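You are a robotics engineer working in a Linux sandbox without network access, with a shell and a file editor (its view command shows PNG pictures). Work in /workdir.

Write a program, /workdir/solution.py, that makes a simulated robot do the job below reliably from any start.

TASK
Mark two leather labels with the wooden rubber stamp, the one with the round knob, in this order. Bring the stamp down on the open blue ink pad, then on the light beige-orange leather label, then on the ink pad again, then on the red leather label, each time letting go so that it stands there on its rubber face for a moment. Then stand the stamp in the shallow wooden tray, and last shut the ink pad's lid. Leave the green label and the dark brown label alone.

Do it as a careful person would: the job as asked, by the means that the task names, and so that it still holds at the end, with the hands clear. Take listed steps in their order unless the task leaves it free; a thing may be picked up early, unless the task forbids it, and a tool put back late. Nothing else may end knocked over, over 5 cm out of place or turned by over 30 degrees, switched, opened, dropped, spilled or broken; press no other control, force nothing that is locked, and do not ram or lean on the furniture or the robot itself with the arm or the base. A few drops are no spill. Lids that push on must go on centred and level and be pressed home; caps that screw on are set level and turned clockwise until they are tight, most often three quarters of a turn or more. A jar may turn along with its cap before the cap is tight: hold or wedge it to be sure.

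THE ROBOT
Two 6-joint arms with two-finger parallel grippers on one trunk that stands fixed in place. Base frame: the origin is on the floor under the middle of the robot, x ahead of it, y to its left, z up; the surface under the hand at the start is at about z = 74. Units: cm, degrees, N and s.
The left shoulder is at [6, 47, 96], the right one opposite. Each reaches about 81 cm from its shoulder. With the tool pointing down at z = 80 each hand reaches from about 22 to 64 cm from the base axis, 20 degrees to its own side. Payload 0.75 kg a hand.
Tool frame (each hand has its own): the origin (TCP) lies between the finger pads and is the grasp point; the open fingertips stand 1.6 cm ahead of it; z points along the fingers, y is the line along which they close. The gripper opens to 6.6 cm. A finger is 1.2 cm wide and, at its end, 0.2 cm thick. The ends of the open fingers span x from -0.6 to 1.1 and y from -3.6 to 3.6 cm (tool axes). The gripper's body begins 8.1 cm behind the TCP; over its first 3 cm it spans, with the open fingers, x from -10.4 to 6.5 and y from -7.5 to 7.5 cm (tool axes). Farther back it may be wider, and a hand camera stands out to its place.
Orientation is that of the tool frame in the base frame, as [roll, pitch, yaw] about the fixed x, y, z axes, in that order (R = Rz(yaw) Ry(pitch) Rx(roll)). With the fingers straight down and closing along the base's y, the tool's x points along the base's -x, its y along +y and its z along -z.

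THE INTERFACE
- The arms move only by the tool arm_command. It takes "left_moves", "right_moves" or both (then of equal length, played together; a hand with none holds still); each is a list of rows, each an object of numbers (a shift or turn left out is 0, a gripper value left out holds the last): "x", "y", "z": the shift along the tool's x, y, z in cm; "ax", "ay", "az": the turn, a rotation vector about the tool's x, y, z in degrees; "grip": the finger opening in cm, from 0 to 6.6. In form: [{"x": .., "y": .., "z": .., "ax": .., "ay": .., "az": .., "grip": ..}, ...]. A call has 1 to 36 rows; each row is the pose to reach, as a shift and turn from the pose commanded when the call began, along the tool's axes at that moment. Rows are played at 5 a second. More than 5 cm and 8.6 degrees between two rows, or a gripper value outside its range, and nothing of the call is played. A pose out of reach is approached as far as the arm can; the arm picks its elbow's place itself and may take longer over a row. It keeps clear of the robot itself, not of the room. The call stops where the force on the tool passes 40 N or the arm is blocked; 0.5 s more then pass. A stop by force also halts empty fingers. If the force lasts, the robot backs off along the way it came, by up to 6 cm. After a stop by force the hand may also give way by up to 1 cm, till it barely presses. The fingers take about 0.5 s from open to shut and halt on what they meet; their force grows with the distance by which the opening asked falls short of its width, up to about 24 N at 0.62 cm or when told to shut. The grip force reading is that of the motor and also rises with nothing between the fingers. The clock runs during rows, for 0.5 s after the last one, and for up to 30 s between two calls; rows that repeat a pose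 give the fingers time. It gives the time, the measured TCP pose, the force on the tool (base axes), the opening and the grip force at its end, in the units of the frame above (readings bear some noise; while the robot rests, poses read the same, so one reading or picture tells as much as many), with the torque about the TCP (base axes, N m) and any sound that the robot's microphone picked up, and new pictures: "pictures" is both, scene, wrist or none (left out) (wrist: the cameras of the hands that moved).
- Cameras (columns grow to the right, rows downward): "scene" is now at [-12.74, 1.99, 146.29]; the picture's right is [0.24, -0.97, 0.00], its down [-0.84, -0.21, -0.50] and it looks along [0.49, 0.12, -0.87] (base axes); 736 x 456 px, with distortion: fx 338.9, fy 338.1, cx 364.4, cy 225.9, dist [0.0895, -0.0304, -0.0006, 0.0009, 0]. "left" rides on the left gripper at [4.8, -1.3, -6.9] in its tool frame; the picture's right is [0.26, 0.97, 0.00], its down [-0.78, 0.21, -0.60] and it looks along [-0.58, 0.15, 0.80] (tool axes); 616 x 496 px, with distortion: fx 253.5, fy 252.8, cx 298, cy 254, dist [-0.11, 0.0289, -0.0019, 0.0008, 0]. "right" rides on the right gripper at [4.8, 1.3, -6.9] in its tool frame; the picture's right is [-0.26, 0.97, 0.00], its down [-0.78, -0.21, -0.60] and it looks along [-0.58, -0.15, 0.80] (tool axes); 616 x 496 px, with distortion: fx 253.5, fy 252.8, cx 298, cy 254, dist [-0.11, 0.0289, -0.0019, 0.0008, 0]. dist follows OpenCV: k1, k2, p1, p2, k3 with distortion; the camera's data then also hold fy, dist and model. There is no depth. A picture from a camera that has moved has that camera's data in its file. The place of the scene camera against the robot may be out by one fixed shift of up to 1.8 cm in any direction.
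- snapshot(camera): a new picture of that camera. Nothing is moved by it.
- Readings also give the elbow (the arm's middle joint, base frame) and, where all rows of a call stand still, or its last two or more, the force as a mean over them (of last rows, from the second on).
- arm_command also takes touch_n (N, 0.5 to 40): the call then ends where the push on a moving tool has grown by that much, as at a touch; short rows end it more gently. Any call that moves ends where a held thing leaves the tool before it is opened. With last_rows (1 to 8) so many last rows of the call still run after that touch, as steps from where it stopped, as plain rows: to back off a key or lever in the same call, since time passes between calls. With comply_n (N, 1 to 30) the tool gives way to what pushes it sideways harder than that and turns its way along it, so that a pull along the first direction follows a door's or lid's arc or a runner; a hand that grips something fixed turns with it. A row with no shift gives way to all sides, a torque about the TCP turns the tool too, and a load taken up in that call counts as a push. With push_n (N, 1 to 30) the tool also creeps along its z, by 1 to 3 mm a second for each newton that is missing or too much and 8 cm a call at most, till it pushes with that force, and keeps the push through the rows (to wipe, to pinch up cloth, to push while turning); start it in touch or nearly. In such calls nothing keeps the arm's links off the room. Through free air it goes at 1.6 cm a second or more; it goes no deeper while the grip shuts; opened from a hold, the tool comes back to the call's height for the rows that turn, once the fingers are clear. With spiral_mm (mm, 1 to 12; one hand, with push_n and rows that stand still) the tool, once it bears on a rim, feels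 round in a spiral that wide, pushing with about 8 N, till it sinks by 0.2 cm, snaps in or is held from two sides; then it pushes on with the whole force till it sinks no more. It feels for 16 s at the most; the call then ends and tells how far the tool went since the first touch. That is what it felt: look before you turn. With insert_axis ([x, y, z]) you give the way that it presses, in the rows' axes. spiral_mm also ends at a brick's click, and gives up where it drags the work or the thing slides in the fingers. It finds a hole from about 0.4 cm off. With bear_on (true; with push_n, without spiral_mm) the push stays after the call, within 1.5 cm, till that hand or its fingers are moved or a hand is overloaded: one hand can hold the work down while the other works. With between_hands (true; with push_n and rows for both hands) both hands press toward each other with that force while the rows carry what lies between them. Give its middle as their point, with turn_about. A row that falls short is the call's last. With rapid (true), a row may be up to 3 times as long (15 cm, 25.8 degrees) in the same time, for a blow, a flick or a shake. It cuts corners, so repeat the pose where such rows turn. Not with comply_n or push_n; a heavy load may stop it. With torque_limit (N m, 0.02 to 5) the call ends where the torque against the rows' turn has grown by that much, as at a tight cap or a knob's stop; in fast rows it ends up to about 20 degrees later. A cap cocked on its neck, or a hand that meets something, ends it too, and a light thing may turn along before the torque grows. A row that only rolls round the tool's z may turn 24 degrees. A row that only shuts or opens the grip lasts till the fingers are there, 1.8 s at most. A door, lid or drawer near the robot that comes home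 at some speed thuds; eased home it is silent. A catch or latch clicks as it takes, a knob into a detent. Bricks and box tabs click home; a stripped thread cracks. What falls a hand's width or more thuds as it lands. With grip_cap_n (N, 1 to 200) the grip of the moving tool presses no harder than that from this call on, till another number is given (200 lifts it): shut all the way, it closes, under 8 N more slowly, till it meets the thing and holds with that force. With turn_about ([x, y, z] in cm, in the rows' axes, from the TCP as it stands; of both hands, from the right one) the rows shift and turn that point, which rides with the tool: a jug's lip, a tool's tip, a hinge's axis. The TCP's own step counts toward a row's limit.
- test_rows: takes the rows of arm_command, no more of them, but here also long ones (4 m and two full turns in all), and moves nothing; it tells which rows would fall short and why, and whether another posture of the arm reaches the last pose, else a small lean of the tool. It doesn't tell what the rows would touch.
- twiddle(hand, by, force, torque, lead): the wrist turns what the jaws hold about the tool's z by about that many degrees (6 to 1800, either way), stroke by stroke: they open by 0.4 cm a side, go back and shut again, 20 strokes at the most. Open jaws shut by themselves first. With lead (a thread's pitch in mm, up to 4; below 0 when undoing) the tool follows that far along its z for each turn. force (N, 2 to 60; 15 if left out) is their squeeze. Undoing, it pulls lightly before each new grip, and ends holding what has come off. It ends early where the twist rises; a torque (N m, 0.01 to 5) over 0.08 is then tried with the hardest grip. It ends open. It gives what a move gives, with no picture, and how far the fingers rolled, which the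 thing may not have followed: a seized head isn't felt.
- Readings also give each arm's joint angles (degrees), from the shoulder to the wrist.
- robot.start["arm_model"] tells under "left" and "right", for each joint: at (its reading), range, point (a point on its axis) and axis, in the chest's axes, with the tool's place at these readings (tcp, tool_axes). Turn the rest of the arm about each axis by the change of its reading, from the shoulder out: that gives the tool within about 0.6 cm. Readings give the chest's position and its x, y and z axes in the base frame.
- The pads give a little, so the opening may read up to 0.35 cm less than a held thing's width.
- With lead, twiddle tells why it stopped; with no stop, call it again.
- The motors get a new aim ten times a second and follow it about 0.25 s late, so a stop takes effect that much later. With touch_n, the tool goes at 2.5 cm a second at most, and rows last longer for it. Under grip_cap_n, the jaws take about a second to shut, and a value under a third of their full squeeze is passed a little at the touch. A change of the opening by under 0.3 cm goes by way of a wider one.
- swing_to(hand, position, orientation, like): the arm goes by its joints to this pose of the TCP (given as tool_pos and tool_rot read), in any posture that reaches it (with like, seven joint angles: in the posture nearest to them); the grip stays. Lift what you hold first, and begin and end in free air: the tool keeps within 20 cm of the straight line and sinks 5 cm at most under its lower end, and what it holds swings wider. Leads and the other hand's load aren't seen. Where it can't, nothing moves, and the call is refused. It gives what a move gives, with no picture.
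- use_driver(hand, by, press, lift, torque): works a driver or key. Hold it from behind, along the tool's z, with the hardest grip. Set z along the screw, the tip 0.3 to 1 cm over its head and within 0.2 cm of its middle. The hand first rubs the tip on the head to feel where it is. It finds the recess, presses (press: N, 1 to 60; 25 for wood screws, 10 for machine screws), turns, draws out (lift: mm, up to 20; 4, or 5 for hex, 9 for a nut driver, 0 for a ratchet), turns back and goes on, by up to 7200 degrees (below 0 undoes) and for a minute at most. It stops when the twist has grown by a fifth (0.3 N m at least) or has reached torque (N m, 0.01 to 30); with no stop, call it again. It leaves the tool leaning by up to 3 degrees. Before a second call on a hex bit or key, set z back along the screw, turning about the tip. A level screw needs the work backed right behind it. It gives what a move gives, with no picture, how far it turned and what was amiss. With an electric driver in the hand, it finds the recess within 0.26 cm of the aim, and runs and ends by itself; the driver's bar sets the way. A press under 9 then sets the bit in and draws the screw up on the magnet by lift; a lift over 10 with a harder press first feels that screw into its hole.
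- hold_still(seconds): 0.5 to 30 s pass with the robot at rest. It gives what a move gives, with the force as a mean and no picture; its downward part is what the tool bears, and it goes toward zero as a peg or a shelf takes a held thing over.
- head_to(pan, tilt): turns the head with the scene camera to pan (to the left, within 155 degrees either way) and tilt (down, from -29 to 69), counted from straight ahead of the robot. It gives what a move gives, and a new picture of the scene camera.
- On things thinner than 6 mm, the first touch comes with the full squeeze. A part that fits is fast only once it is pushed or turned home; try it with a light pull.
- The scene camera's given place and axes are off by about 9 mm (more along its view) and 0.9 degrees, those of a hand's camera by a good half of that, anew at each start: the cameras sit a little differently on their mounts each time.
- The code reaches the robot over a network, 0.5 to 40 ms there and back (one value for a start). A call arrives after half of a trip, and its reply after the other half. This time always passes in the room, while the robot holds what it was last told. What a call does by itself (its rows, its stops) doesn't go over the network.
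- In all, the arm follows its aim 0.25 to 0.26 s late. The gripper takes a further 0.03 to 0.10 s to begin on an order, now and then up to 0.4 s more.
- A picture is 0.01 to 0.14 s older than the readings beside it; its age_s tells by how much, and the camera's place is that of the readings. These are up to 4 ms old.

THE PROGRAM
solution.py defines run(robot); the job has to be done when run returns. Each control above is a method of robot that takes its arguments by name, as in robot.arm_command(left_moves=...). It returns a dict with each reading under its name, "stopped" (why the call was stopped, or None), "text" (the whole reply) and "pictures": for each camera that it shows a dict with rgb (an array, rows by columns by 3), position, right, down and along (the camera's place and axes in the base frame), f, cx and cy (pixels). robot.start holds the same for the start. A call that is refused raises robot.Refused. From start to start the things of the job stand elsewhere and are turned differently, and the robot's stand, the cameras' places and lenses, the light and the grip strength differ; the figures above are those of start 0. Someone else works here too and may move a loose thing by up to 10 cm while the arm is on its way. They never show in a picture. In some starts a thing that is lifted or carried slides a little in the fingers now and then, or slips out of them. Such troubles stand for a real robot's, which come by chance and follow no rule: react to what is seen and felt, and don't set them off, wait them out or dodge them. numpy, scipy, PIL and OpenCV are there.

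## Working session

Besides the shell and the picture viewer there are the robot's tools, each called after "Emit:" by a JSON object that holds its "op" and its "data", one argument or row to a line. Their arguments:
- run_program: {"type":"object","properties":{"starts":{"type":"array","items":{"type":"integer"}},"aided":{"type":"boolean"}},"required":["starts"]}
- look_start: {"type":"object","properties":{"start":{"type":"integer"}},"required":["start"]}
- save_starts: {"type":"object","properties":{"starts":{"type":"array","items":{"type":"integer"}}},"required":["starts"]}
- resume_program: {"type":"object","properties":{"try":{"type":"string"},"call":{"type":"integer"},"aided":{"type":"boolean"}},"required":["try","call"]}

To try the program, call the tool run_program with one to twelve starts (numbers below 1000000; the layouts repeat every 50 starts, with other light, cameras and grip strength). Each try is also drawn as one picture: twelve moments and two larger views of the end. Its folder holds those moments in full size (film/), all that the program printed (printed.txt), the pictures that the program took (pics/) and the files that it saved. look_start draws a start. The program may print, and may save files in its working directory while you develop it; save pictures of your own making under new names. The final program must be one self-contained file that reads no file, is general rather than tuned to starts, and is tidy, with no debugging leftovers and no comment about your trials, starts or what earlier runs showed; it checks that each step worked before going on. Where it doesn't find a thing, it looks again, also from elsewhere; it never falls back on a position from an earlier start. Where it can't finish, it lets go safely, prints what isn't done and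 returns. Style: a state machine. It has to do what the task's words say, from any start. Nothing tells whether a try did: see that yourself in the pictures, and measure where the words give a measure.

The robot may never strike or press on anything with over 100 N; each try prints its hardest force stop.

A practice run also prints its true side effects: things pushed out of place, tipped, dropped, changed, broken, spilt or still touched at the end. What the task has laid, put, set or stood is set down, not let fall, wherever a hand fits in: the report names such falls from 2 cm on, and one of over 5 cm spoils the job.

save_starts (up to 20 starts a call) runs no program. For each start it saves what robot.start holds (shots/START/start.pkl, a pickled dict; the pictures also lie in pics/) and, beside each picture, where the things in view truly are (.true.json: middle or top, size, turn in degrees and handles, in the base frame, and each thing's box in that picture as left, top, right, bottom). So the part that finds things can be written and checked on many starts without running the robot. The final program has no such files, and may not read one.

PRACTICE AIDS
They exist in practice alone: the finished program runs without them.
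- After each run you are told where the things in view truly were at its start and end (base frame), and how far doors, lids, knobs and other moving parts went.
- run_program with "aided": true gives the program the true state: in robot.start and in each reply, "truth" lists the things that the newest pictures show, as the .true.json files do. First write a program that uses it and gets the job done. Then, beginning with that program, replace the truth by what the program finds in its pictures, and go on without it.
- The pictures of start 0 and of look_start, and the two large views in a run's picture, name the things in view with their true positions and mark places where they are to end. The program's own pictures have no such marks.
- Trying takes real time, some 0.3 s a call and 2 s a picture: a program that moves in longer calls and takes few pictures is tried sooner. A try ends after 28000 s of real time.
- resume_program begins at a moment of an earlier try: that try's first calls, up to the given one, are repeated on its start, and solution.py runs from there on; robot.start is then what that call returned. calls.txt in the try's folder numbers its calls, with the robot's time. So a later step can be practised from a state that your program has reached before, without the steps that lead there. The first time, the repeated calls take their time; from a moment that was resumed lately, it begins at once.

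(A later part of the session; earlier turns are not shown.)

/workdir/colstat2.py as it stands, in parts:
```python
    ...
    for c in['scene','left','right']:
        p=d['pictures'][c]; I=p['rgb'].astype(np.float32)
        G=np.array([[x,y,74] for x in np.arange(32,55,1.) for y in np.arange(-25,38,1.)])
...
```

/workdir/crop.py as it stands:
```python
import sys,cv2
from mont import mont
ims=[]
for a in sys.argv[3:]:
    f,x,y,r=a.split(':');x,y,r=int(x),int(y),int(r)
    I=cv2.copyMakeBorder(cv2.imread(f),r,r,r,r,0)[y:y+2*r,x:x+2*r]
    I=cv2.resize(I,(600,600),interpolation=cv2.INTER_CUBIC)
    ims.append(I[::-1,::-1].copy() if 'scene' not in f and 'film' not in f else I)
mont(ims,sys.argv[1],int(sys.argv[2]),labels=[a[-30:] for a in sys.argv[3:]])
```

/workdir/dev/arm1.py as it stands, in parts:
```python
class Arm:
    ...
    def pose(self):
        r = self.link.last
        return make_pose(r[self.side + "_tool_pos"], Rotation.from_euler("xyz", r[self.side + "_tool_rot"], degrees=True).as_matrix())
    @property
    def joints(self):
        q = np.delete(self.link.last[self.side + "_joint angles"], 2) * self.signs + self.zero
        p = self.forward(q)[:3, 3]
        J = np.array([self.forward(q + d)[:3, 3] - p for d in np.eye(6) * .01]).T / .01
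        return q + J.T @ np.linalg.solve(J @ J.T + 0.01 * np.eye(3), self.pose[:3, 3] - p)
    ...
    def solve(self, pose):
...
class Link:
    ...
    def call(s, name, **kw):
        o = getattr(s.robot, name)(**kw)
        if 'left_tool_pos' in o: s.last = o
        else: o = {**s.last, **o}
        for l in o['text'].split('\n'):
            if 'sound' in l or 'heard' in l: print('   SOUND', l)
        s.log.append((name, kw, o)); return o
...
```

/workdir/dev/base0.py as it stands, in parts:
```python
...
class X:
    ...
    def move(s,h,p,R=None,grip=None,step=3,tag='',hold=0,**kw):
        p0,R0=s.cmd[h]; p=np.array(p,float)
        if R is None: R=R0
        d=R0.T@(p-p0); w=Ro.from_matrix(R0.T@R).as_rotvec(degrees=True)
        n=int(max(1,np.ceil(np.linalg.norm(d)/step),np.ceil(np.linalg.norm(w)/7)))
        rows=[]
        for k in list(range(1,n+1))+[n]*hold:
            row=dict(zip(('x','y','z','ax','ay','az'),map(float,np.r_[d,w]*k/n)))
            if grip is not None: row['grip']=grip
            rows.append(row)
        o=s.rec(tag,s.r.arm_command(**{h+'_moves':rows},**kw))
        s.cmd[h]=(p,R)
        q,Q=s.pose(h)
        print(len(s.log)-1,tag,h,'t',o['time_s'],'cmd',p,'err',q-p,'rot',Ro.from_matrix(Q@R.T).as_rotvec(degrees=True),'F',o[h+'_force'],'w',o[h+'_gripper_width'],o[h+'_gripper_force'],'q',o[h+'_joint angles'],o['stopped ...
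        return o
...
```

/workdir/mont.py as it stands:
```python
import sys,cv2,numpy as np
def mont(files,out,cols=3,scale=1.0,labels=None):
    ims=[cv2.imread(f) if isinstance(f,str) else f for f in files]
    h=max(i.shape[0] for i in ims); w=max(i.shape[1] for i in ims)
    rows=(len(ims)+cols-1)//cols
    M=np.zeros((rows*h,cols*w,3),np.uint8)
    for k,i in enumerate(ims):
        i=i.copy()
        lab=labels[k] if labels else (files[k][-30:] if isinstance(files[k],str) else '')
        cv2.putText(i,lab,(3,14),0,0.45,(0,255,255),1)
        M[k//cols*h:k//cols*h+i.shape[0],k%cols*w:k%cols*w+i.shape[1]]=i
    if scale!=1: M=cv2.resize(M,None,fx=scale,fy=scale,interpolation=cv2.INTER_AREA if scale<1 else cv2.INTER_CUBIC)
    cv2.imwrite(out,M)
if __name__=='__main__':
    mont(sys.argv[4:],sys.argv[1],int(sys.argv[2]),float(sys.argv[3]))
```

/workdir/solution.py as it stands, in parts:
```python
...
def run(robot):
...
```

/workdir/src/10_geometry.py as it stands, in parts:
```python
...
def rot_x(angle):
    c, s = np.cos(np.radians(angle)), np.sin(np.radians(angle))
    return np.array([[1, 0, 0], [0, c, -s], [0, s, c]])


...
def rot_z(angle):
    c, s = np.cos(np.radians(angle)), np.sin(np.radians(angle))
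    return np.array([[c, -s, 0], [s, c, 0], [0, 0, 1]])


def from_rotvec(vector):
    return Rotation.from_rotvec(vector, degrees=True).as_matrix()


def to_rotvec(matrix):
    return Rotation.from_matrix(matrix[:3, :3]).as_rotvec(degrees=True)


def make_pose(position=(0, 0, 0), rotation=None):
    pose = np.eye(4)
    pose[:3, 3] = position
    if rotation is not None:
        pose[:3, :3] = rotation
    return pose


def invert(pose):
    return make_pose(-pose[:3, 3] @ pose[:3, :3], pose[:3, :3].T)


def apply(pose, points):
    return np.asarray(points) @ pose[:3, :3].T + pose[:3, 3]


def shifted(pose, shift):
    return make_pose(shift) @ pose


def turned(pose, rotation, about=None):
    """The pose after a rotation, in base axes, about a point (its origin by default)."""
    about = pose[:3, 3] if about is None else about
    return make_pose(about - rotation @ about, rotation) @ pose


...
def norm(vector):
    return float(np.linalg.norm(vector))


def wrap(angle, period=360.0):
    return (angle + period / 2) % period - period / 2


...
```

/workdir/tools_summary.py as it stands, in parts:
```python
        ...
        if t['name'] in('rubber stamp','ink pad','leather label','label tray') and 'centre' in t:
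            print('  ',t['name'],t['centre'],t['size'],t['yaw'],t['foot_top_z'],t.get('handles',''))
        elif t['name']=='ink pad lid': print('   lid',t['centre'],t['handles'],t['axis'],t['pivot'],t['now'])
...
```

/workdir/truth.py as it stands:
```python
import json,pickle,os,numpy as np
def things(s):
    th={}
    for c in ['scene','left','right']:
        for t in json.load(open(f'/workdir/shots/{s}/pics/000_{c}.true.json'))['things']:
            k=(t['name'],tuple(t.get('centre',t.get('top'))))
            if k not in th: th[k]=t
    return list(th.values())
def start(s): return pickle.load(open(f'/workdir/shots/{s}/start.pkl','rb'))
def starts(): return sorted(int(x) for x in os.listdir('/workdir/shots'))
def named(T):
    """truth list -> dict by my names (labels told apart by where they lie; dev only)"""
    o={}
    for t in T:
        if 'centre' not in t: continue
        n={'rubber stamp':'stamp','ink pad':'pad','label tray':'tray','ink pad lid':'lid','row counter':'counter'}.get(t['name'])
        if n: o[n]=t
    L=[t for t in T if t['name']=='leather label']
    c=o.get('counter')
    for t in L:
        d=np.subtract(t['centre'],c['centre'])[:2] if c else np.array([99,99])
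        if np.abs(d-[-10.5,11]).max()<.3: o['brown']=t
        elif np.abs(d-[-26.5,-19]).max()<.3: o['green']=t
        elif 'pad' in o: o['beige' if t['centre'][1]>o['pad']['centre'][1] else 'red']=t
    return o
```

```bash
cd /workdir; cat > src/20_shapes.py <<'E'


# ---------------------------------------------------------------------------
# Shapes. A shape is a list of convex parts, each given by its corner points.
# ---------------------------------------------------------------------------

def slab(length, width, radius, *levels):
    """A box with rounded corners; each level is (height, inset of the outline)."""
    angles = np.radians(np.add.outer([0, 90, 180, 270], [0, 30, 60, 90]).ravel())
    quadrants = np.repeat([[1, 1], [-1, 1], [-1, -1], [1, -1]], 4, axis=0)
    centres = quadrants * [length / 2 - radius, width / 2 - radius]
    spokes = np.c_[np.cos(angles), np.sin(angles)]
    return np.vstack([np.c_[centres + spokes * (radius - inset), np.full(16, height)]
                      for height, inset in levels])


def lathe(*levels):
    """A turned part; each level is (height, radius)."""
    angles = np.radians(np.arange(0, 360, 15))
    return np.vstack([np.c_[radius * np.cos(angles), radius * np.sin(angles), np.full(24, height)]
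                      for height, radius in levels])
E
cat > dev/shapes_par.py <<'E'
PAR=dict(lL=4.8,lW=2.6,lr=.5,lh=.35,
 tL=15.,tW=10.,tr=1.,tin=.3,ttop=.1,
 rub=.4,rin=.15,bh=2.,br=.3,bc=.2,bL=6.2,bW=3.2,n0=.85,nz=3.5,n1=.68,k1=1.15,k2=1.42,k3=1.5,k4=1.35,k5=.9,top=7.8,
 pL=11.,pW=7.2,pr=.6,ph=1.1,dL=11.2,d0=0.,d1=7.4,dr=.5,dz0=-.1,dz1=.5,tabW=2.8,tab1=8.3,tz0=.3,tz1=.5,
 fx0=-.2,fx1=1.,fy1=.2,fy0=0.,gx0=-1.2,gx1=1.4,gy1=1.3,gy0=0.,fz=1.6,gy2=1.3)
def shapes(name,P,arg=115):
    g=type('P',(),P)
    if name in('beige','red','green','brown'): return [slab(g.lL,g.lW,g.lr,(0,0),(g.lh,0))]
    if name=='tray': return [slab(g.tL,g.tW,g.tr,(0,g.tin),(1.25,0),(1.4,g.ttop))]
    if name=='stamp': return [slab(g.bL,g.bW,g.br,(0,g.rin),(g.rub+.15,0),(g.bh-.2,0),(g.bh,g.bc)),lathe((g.bh,g.n0),(g.nz,g.n1)),lathe((g.nz,g.n1),(4.8,g.k1),(5.7,g.k2),(6.3,g.k3),(6.9,g.k4),(7.4,g.k5),(g.top,.01))]
    if name=='pad':
        H=make_pose([0,3.7,1.2],rot_x(-arg))
        return [slab(g.pL,g.pW,g.pr,(0,0),(g.ph,0)),apply(H,slab(g.dL,g.d1-g.d0,g.dr,(g.dz0,0),(g.dz1,0))-[0,(g.d0+g.d1)/2,0]),apply(H,slab(g.tabW,g.tab1-7,.1,(g.tz0,0),(g.tz1,0))-[0,(7+g.tab1)/2,0])]
    if name=='fingers':
        f=np.array([[x,y,g.fz] for x in(g.fx0,g.fx1) for y in(g.fy0,g.fy1)]+[[g.gx0,g.gy0,-1.6],[g.gx1,g.gy0,-1.6],[g.gx0,g.gy2,-1.6],[g.gx1,g.gy1,-1.6]])+[0,arg/2,0]
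        return [f,f*[1,-1,1]]
COL=dict(beige='wood',tray='wood',stamp='wood',red='red',green='green',brown='brown',pad='blue',fingers='black')
E
cat > src/30_view.py <<'E'


# ---------------------------------------------------------------------------
# Pictures
# ---------------------------------------------------------------------------

HUES = {"wood": (31.5, 7.0), "brown": (18.5, 5.5), "red": (3.0, 8.0),
        "green": (110.0, 40.0), "blue": (226.0, 22.0)}


def ramp(value, low, high):
    return np.clip((value - low) / (high - low), 0, 1)


def sample(image, pixels, outside=0.0):
    """The image's values at pixels (rows x columns x 2), interpolated."""
    return cv2.remap(image, pixels.astype(np.float32), None, cv2.INTER_LINEAR,
                     borderMode=cv2.BORDER_CONSTANT, borderValue=outside)


class View:
    """One picture: its lens, its pose, and where it shows which colour."""

    def __init__(self, picture):
        axes = np.array([picture["right"], picture["down"], picture["along"]]).T
        self.given_pose = make_pose(picture["position"], Rotation.from_matrix(axes).as_matrix())
        self.pose = self.given_pose
        self.focal = np.array([picture["f"], picture.get("fy", picture["f"])])
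        self.centre = np.array([picture["cx"], picture["cy"]])
        self.distortion = picture.get("dist", np.zeros(5))
        rgb = np.asarray(picture["rgb"], np.float32)
        self.size = np.array(rgb.shape[1::-1])
        self.image = rgb / self._table_white(rgb)
        self.colours = self._colour_maps()

    def _table_white(self, rgb):
        grid = np.mgrid[22:64:1.0, -40:50:1.0, TABLE_Z:TABLE_Z + 1].reshape(3, -1).T
        pixels = self.project(grid)
        pixels = pixels[self.shows(pixels)]
        values = sample(rgb, pixels[None])[0] if len(pixels) > 200 else rgb[::4, ::4].reshape(-1, 3)
        level = values.min(axis=1)
        bright = values[level >= 0.75 * np.percentile(level, 95)]
        unclipped = bright[bright.max(axis=1) < 252]
        cast = np.median(unclipped if len(unclipped) > 20 else bright, axis=0) + 1
        return (cast / cast.mean() * (np.median(bright) + 1)).astype(np.float32)

    def _colour_maps(self):
        smooth = cv2.GaussianBlur(self.image, (0, 0), 0.7)
        hue, saturation, value = cv2.split(cv2.cvtColor(smooth, cv2.COLOR_RGB2HSV))
        chroma = saturation * value
        maps = {}
        for name, (middle, spread) in HUES.items():
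            least = {"green": 0.13, "blue": 0.2, "red": 0.38}.get(name, 0.28)
            maps[name] = (ramp(np.abs(wrap(hue - middle)), 1.2 * spread, 0.8 * spread)
                          * ramp(saturation, least - 0.04, least + 0.04) * ramp(chroma, 0.035, 0.065))
        maps["black"] = ramp(value, 0.44, 0.36) * ramp(chroma, 0.065, 0.035)
        return maps

    def rays(self, points):
        """Where points lie in the picture of an ideal lens of unit focal length."""
        local = apply(invert(self.pose), points)
        return local[..., :2] / np.maximum(local[..., 2:], 0.05)

    def distort(self, rays):
        k1, k2, p1, p2 = self.distortion[:4]
        x, y = rays[..., 0], rays[..., 1]
        r2 = np.minimum(x * x + y * y, 3.5)
        skew = np.clip(2 * (p1 * y + p2 * x), -0.1, 0.1)
        gain = 1 + k1 * r2 + k2 * r2 * r2 + skew
        return np.stack([x * gain + p2 * r2, y * gain + p1 * r2], -1) * self.focal + self.centre

    def project(self, points):
        return self.distort(self.rays(points))

    def shows(self, pixels, margin=3):
        return np.all((pixels >= margin) & (pixels < self.size - margin), axis=-1)

    def scale(self, point):
        """Pixels per cm at a point."""
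        return self.focal[0] / max(apply(invert(self.pose), point)[2], 3.0)

    def outline(self, parts, pose, count=100):
        """About count points along a shape's silhouette, with their outward normals in the picture."""
        hulls = []
        for part in parts:
            rays = self.rays(apply(pose, part))
            order = cv2.convexHull(rays.astype(np.float32), returnPoints=False)[:, 0]
            sides = np.roll(rays[order], -1, axis=0) - rays[order]
            lengths = np.linalg.norm(sides, axis=1) + 1e-9
            hulls.append((part[order], rays[order], sides[:, ::-1] * [1, -1] / lengths[:, None], lengths))
        spacing = max(sum(hull[3].sum() for hull in hulls) / count, 1.0 / self.focal[0])
        points, tangents = [], []
        for hull in hulls:
            corners, _, _, lengths = hull
            marks = np.interp(np.arange(spacing / 2, lengths.sum(), spacing),
                              np.r_[0, np.cumsum(lengths)], np.arange(len(lengths) + 1))
            side = marks.astype(int)
            along = corners[(side + 1) % len(corners)] - corners[side]
            spots = corners[side] + along * (marks - side)[:, None]
            rays = self.rays(apply(pose, spots))
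            free = np.ones(len(spots), bool)
            for other in hulls:
                if other is not hull:
                    beyond = rays @ other[2].T - np.sum(other[1] * other[2], axis=1)
                    free &= beyond.max(axis=1) > 1.5 / self.focal[0]
            points.append(spots[free])
            tangents.append(along[free])
        points, tangents = np.vstack(points), np.vstack(tangents)
        pixels = self.project(apply(pose, points))
        step = self.project(apply(pose, points + 0.01 * tangents)) - pixels
        normals = step[:, ::-1] * [1, -1] / (np.linalg.norm(step, axis=1, keepdims=True) + 1e-12)
        return points, pixels, normals

    def edges(self, colour, pixels, normals, reach):
        """For each outline point, how far out the edge of the colour lies, and whether there is one."""
        steps = np.arange(-reach - 5, reach + 3.1, 0.5)
        lines = pixels[:, None] + normals[:, None] * steps[:, None]
        shade = sample(self.image, lines)
        own = sample(self.colours[colour], lines)
        blocked = np.maximum(own, sample(self.colours["black"], lines, outside=1.0))
        middle = np.arange(10, len(steps) - 6)
        slope = np.zeros(own.shape)
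        slope[:, 1:-1] = np.linalg.norm(shade[:, 2:] - shade[:, :-2], axis=2)
        slope = cv2.GaussianBlur(slope, (5, 1), 1.0)
        inner = np.max([own[:, middle - k] for k in (3, 6, 10)], axis=0)
        outer = 1 - np.mean([blocked[:, middle + k] for k in (4, 6)], axis=0)
        peak = (slope[:, middle] >= slope[:, middle - 1]) & (slope[:, middle] > slope[:, middle + 1])
        quality = slope[:, middle] * peak * (inner > 0.5) * (outer > 0.5)
        best = np.argmax(quality * (1 - 0.5 * (steps[middle] / reach) ** 2), axis=1)
        rows = np.arange(len(pixels))
        before, top, after = (slope[rows, middle[best] + k] for k in (-1, 0, 1))
        fine = np.clip(0.25 * (after - before) / (2 * top - before - after + 1e-9), -0.5, 0.5)
        return steps[middle[best]] + fine, quality[rows, best] > 0.04
E
cat > dev/shapefit.py <<'E'
import sys,pickle,json,os
sys.path.insert(0,'/workdir')
TABLE_Z=74.
for f in('src/10_geometry.py','src/20_shapes.py','src/30_view.py','dev/shapes_par.py'): exec(open('/workdir/'+f).read())
from truth import *
from mont import mont
np.set_printoptions(precision=2,suppress=True,linewidth=200)
if os.path.exists('dev/par.json'): PAR.update(json.load(open('dev/par.json')))
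def search(v,parts,col,pose,rad,step,axes=np.eye(3)[:2]):
    pts,pix,n=v.outline(parts,pose,60)
    g=np.mgrid[-rad:rad+.01:step,-rad:rad+.01:step].reshape(2,-1).T@axes
    U=v.project(apply(pose,pts)[None]+g[:,None]); d=max(1.5,.35*v.scale(pose[:3,3])) if col!='black' else 3
    a=sample(v.colours[col],U-n*d); b=sample(v.colours[col],U+n*d,1.)
    s=(a*(1-b)).mean(1); return shifted(pose,g[s.argmax()]),s.max()
def grad(v,X,n):
    u=v.project(X); return u,np.stack([((v.project(X+e*1e-3)-u)*n).sum(1)/1e-3 for e in np.eye(3)],1)
def fit(v,parts,col,pose,sig=(1.5,4)):
    x=np.zeros(6); W=np.diag(1/np.repeat(sig,3)**2.); p0=pose
    for reach in(10,6,4,3,2.5):
        pts,pix,n=v.outline(parts,pose,150); off,ok=v.edges(col,pix,n,reach); ok&=v.shows(pix)
        if col=='black': ok&=pts[:,2]>-1.5
        if ok.sum()<12: return None
        frac=ok.mean(); pts,n,e=pts[ok],n[ok],(pix+n*off[:,None])[ok]
        for it in range(4):
            X=apply(pose,pts); u,g=grad(v,X,n); r=((e-u)*n).sum(1); J=np.c_[g,np.radians(np.cross(X-pose[:3,3],g))]
            w=1/(1+(r/(reach/3))**2)/(reach/3)**2
            x+=np.linalg.solve(J.T@(J*w[:,None])+W,J.T@(w*r)-W@x); pose=shifted(turned(p0,from_rotvec(x[3:])),x[:3])
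    return dict(pose=pose,pts=pts,n=n,e=e,r=r,frac=frac)
def tpose(t): 
    return make_pose([*t['centre'][:2],t['foot_top_z'][0]],rot_z(t['yaw']))
def toolpose(d,c): return make_pose(d[c+'_tool_pos'],Rotation.from_euler('xyz',d[c+'_tool_rot'],degrees=True).as_matrix())
def frames():
    for s in starts():
        d=start(s); N=named(things(s))
        for c,p in d['pictures'].items(): yield f's{s}',c,p,d,N
    for run,s in(('003_start0',0),('005_start1',1),('007_start1',1)):
        L=pickle.load(open(f'runs/{run}/log.pkl','rb')); N0=named(things(s)); last=None
        for i,l in enumerate(L[:4] if run[:3]=='005' else L):
            d=l[-1]
            if 'left_tool_pos' in d: last=d
            N={**N0,**{k:t for k,t in named(d['truth']).items() if k in('stamp','pad','lid')}}
            if 'stamp' not in named(d['truth']): N.pop('stamp')
            if i:
                for c,p in d['pictures'].items(): yield f'r{run[:3]}_{i}',c,p,last,N
def draw(v,fits,Z=3):
    I=cv2.resize(np.clip(v.image[...,::-1]*220,0,255).astype(np.uint8),None,fx=Z,fy=Z,interpolation=cv2.INTER_CUBIC)
    for f in fits:
        for q in v.outline(shapes(f['name'],PAR,f['arg']),f['pose'],400)[1]: cv2.circle(I,tuple(((q+.5)*Z).astype(int)),0,(0,255,0),-1)
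        for q in f['e']: cv2.circle(I,tuple(((q+.5)*Z).astype(int)),1,(0,0,255),-1)
    return I
def collect():
    out=[]
    for tag,c,p,d,N in frames():
        v=View(p); F=[]
        for k,t in N.items():
            if k not in COL or t.get('tilt',0)>5: continue
            T=tpose(t); arg=N['lid']['now'] if 'lid' in N else 115
            if not v.shows(v.project(T[:3,3])): continue
            parts=shapes(k,PAR,arg); T1,s=search(v,parts,COL[k],T,4,.25)
            if s<.35: continue
            f=fit(v,parts,COL[k],T1)
            if f and f['frac']>.4: F.append(dict(f,name=k,arg=arg,true=T,s=s))
        if c!='scene' and d[c+'_gripper_width']>2:
            T=toolpose(d,c); arg=d[c+'_gripper_width']; parts=shapes('fingers',PAR,arg)
            T1,s=search(v,parts,'black',T,1,.1,v.pose[:3,:2].T); f=fit(v,parts,'black',T1,(.5,.3))
            if f: F.append(dict(f,name='fingers',arg=arg,true=T,s=s))
        if tag in SHOW and c!='scene': cv2.imwrite(f'view/fit_{tag}_{c}.png',draw(v,F))
        v.image=v.colours=None
        out.append(dict(tag=tag,c=c,v=v,F=F,tool=None if c=='scene' else toolpose(d,c),q=None if c=='scene' else d[c+'_joint angles']))
    return out
SHOW=('r005_2','r003_4','r003_3','r007_8','r007_76','r007_19')
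if __name__=='__main__':
    out=collect(); pickle.dump(out,open('/tmp/fits.pkl','wb'))
    for k in COL:
        F=[f for o in out for f in o['F'] if f['name']==k]
        print(k,len(F),np.mean([f['frac'] for f in F]),np.mean([np.abs(f['r']).mean() for f in F]))
E
time python3 dev/shapefit.py; python3 crop.py view/a.png 3 view/fit_r005_2_right.png:900:430:300 view/fit_r003_4_left.png:860:780:300 view/fit_r003_3_left.png:760:780:300 view/fit_r007_8_right.png:900:600:350 view/fit_r007_76_left.png:950:420:330 view/fit_r003_3_left.png:950:400:380
```

```text
beige 137 0.933351850055483 0.11918789987326782
tray 87 0.8196129968283962 0.2173266655488266
stamp 132 0.8660769425680379 0.45169855735982356
red 120 0.9476344865328812 0.09554383451009556
green 108 0.9503279346029188 0.10625700283654257
brown 98 0.9312721919552088 0.10003907176403345
pad 130 0.794975837724042 0.2500906897601791
fingers 130 0.3486666666666667 1.12499617772721
real	0m17.140s
user	0m16.336s
sys	0m1.104s
```

View /workdir/view/a.png

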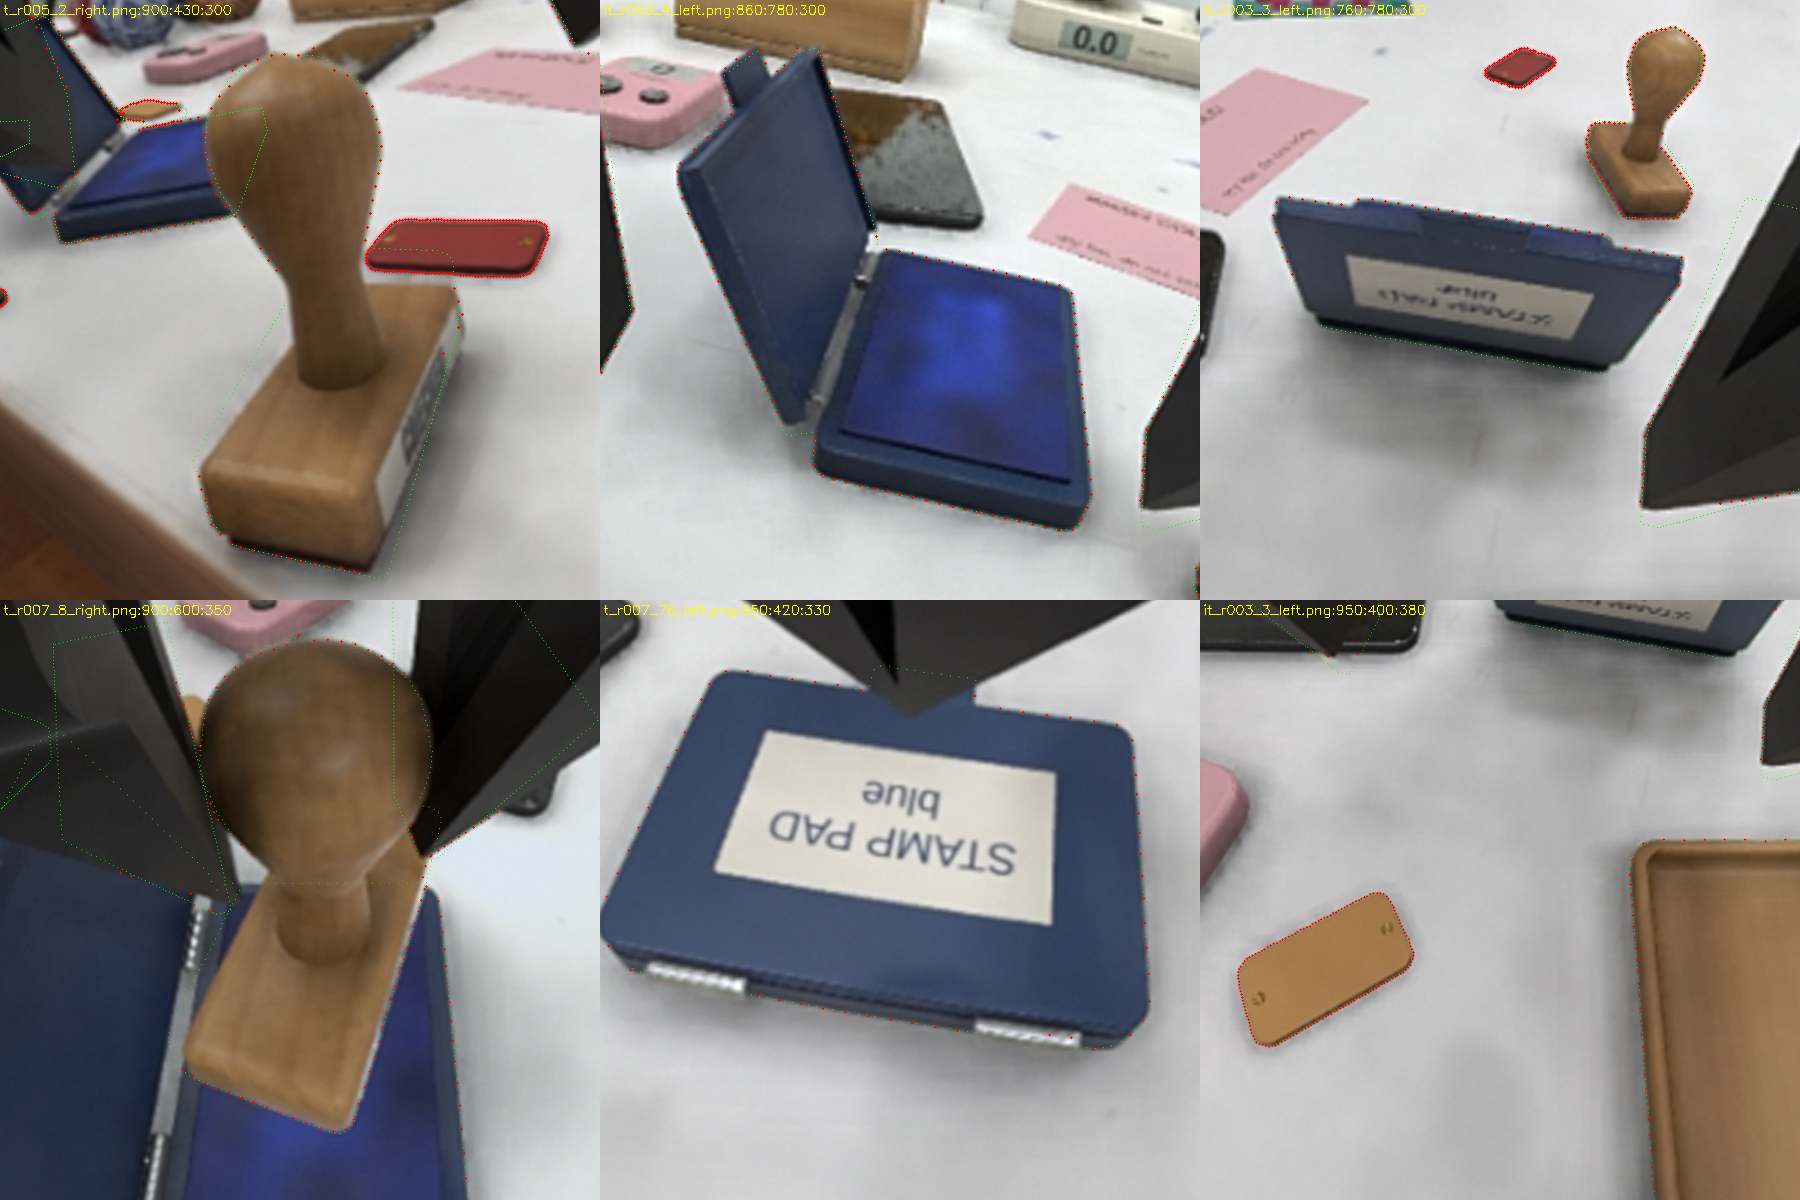

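```bash
cd /workdir; python3 - <<'E'
s=open('dev/shapes_par.py').read()
s=s.replace("if name=='stamp': return [slab(g.bL,g.bW,g.br,(0,g.rin),(g.rub+.15,0),(g.bh-.2,0),(g.bh,g.bc)),",
"""if name=='stamp':
      b=slab(g.bL,g.bW,g.br,(0,g.rin),(g.rub+.15,0),(g.sh,0),(g.bh,g.bc))
      ends=[np.maximum(b,[2.6,-9,0]),np.minimum(b,[-2.6,9,9])]; mid=b[(b[:,1]>0)|(b[:,2]>1.2)]
      return [*ends,mid,""").replace("bh=2.,","bh=2.,sh=1.8,").replace("fy1=.2,","fy1=.1,").replace("fz=1.6","fz=1.55")
open('dev/shapes_par.py','w').write(s)
s=open('dev/shapefit.py').read()
s=s.replace("for reach in(10,6,4,3,2.5):","for reach in np.maximum(np.array([.8,.6,.4,.25,.12,0])*v.scale(pose[:3,3]),2.5):")
open('dev/shapefit.py','w').write(s)
E
cat > dev/shapeba.py <<'E'
exec(open('/workdir/dev/shapefit.py').read().split("if __name__")[0])
FREE={'label':['lr','lh'],'tray':['tr','tin','ttop'],'stamp':'rub rin bh sh br bc n0 nz n1 k1 k2 k3 k4 k5 top'.split(),'pad':'pr ph dL d0 d1 dr dz0 dz1 tabW tab1 tz0 tz1'.split(),'fingers':'fx0 fx1 fy0 fy1 gx0 gx1 gy0 gy1 gy2 fz'.split()}
def dpts(f,keys):
    parts=shapes(f['name'],PAR,f['arg']); D=[[(b-a)/.01 for a,b in zip(parts,shapes(f['name'],{**PAR,k:PAR[k]+.01},f['arg']))] for k in keys]
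    A=[];B=[];DA=[];DB=[]
    for i,p in enumerate(parts):
        o=cv2.convexHull(f['v'].rays(apply(f['pose'],p)).astype(np.float32),returnPoints=False)[:,0]; d=np.array([x[i] for x in D]).transpose(1,0,2)
        A.append(p[o]);B.append(p[np.roll(o,-1)]);DA.append(d[o]);DB.append(d[np.roll(o,-1)])
    A,B,DA,DB=map(np.concatenate,(A,B,DA,DB)); E=B-A
    t=np.clip(((f['pts'][:,None]-A)*E).sum(2)/((E*E).sum(1)+1e-9),0,1); j=np.linalg.norm(A+t[...,None]*E-f['pts'][:,None],axis=2).argmin(1); t=t[np.arange(len(j)),j][:,None,None]
    return DA[j]*(1-t)+DB[j]*t
for it in range(4):
    out=collect()
    for grp,keys in FREE.items():
        H=np.eye(len(keys)+1)/.02**2; b=np.zeros(len(keys)+1); R=[]
        for o in out:
            for f in o['F']:
                if o['c']=='scene' or (f['name'] if f['name'] in FREE else 'label')!=grp: continue
                f['v']=v=o['v']; X=apply(f['pose'],f['pts']); u,g=grad(v,X,f['n']); r=((f['e']-u)*f['n']).sum(1)
                J=np.c_[g,np.radians(np.cross(X-f['pose'][:3,3],g))]; S=np.c_[np.einsum('nkj,nj->nk',dpts(f,keys),g@f['pose'][:3,:3]),np.ones(len(r))*0]
                w=1/(1+(r/.7)**2)/.7**2; W=np.diag(1/np.repeat((.4,.4) if grp=='fingers' else (.7,3),3)**2.)
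                x=np.r_[f['pose'][:3,3]-f['true'][:3,3],to_rotvec(f['pose']@invert(f['true']))]*(grp=='fingers')
                Hi=np.linalg.inv(J.T@(J*w[:,None])+W); C=S.T@(J*w[:,None]); wt=1 if o['tag'][0]=='s' or grp!='fingers' else .05
                H+=wt*(S.T@(S*w[:,None])-C@Hi@C.T); b+=wt*(S.T@(w*r)-C@Hi@(J.T@(w*r)-W@x)); R.append((np.abs(r).mean(),f['frac']))
        d=np.linalg.solve(H,b)
        for k,e in zip(keys,d): PAR[k]+=e
        if it in(0,3): print(grp,np.mean(R,0),{k:round(float(PAR[k]),2) for k in keys})
json.dump(PAR,open('dev/par.json','w'))
E
python3 dev/shapeba.py; python3 dev/shapefit.py; python3 crop.py view/a.png 3 view/fit_r005_2_right.png:900:430:300 view/fit_r007_8_right.png:900:600:350 view/fit_r003_3_left.png:900:750:450
```

```text
label [0.1  0.92] {'lr': 0.49, 'lh': 0.31}
tray [0.19 0.76] {'tr': 0.93, 'tin': 0.29, 'ttop': 0.09}
stamp [0.41 0.82] {'rub': 0.42, 'rin': 0.18, 'bh': 2.0, 'sh': 1.72, 'br': 0.31, 'bc': 0.2, 'n0': 0.84, 'nz': 3.5, 'n1': 0.68, 'k1': 1.15, 'k2': 1.46, 'k3': 1.53, 'k4': 1.39, 'k5': 0.92, 'top': 7.8}
pad [0.3  0.74] {'pr': 0.58, 'ph': 1.05, 'dL': 11.05, 'd0': 0.04, 'd1': 7.39, 'dr': 0.5, 'dz0': -0.05, 'dz1': 0.48, 'tabW': 2.77, 'tab1': 8.35, 'tz0': 0.32, 'tz1': 0.5}
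fingers [1.16 0.38] {'fx0': -0.18, 'fx1': 0.89, 'fy0': -0.03, 'fy1': 0.09, 'gx0': -1.16, 'gx1': 1.45, 'gy0': 0.07, 'gy1': 1.32, 'gy2': 1.3, 'fz': 1.53}
label [0.09 0.92] {'lr': 0.5, 'lh': 0.26}
tray [0.17 0.75] {'tr': 0.86, 'tin': 0.25, 'ttop': 0.09}
stamp [0.34 0.83] {'rub': 0.48, 'rin': 0.21, 'bh': 1.92, 'sh': 1.54, 'br': 0.35, 'bc': 0.29, 'n0': 0.85, 'nz': 3.51, 'n1': 0.67, 'k1': 1.18, 'k2': 1.56, 'k3': 1.6, 'k4': 1.47, 'k5': 0.98, 'top': 7.83}
pad [0.26 0.74] {'pr': 0.59, 'ph': 0.92, 'dL': 10.95, 'd0': 0.27, 'd1': 7.34, 'dr': 0.48, 'dz0': 0.02, 'dz1': 0.51, 'tabW': 2.74, 'tab1': 8.34, 'tz0': 0.34, 'tz1': 0.52}
fingers [0.19 0.53] {'fx0': -0.12, 'fx1': 0.84, 'fy0': -0.1, 'fy1': 0.06, 'gx0': -1.18, 'gx1': 1.47, 'gy0': 0.18, 'gy1': 1.35, 'gy2': 1.3, 'fz': 1.47}
beige 137 0.9277731807815618 0.1144444262265142
tray 87 0.8174013591160497 0.19907633418493037
stamp 132 0.8841844684580247 0.3409960551637467
red 118 0.9540525495145136 0.08652564588506427
green 107 0.9541114882304316 0.08996163387750156
brown 98 0.9323507635282019 0.09065133995840792
pad 133 0.782462899635159 0.19689644937489242
fingers 130 0.5348205128205129 0.18411354628611568
```

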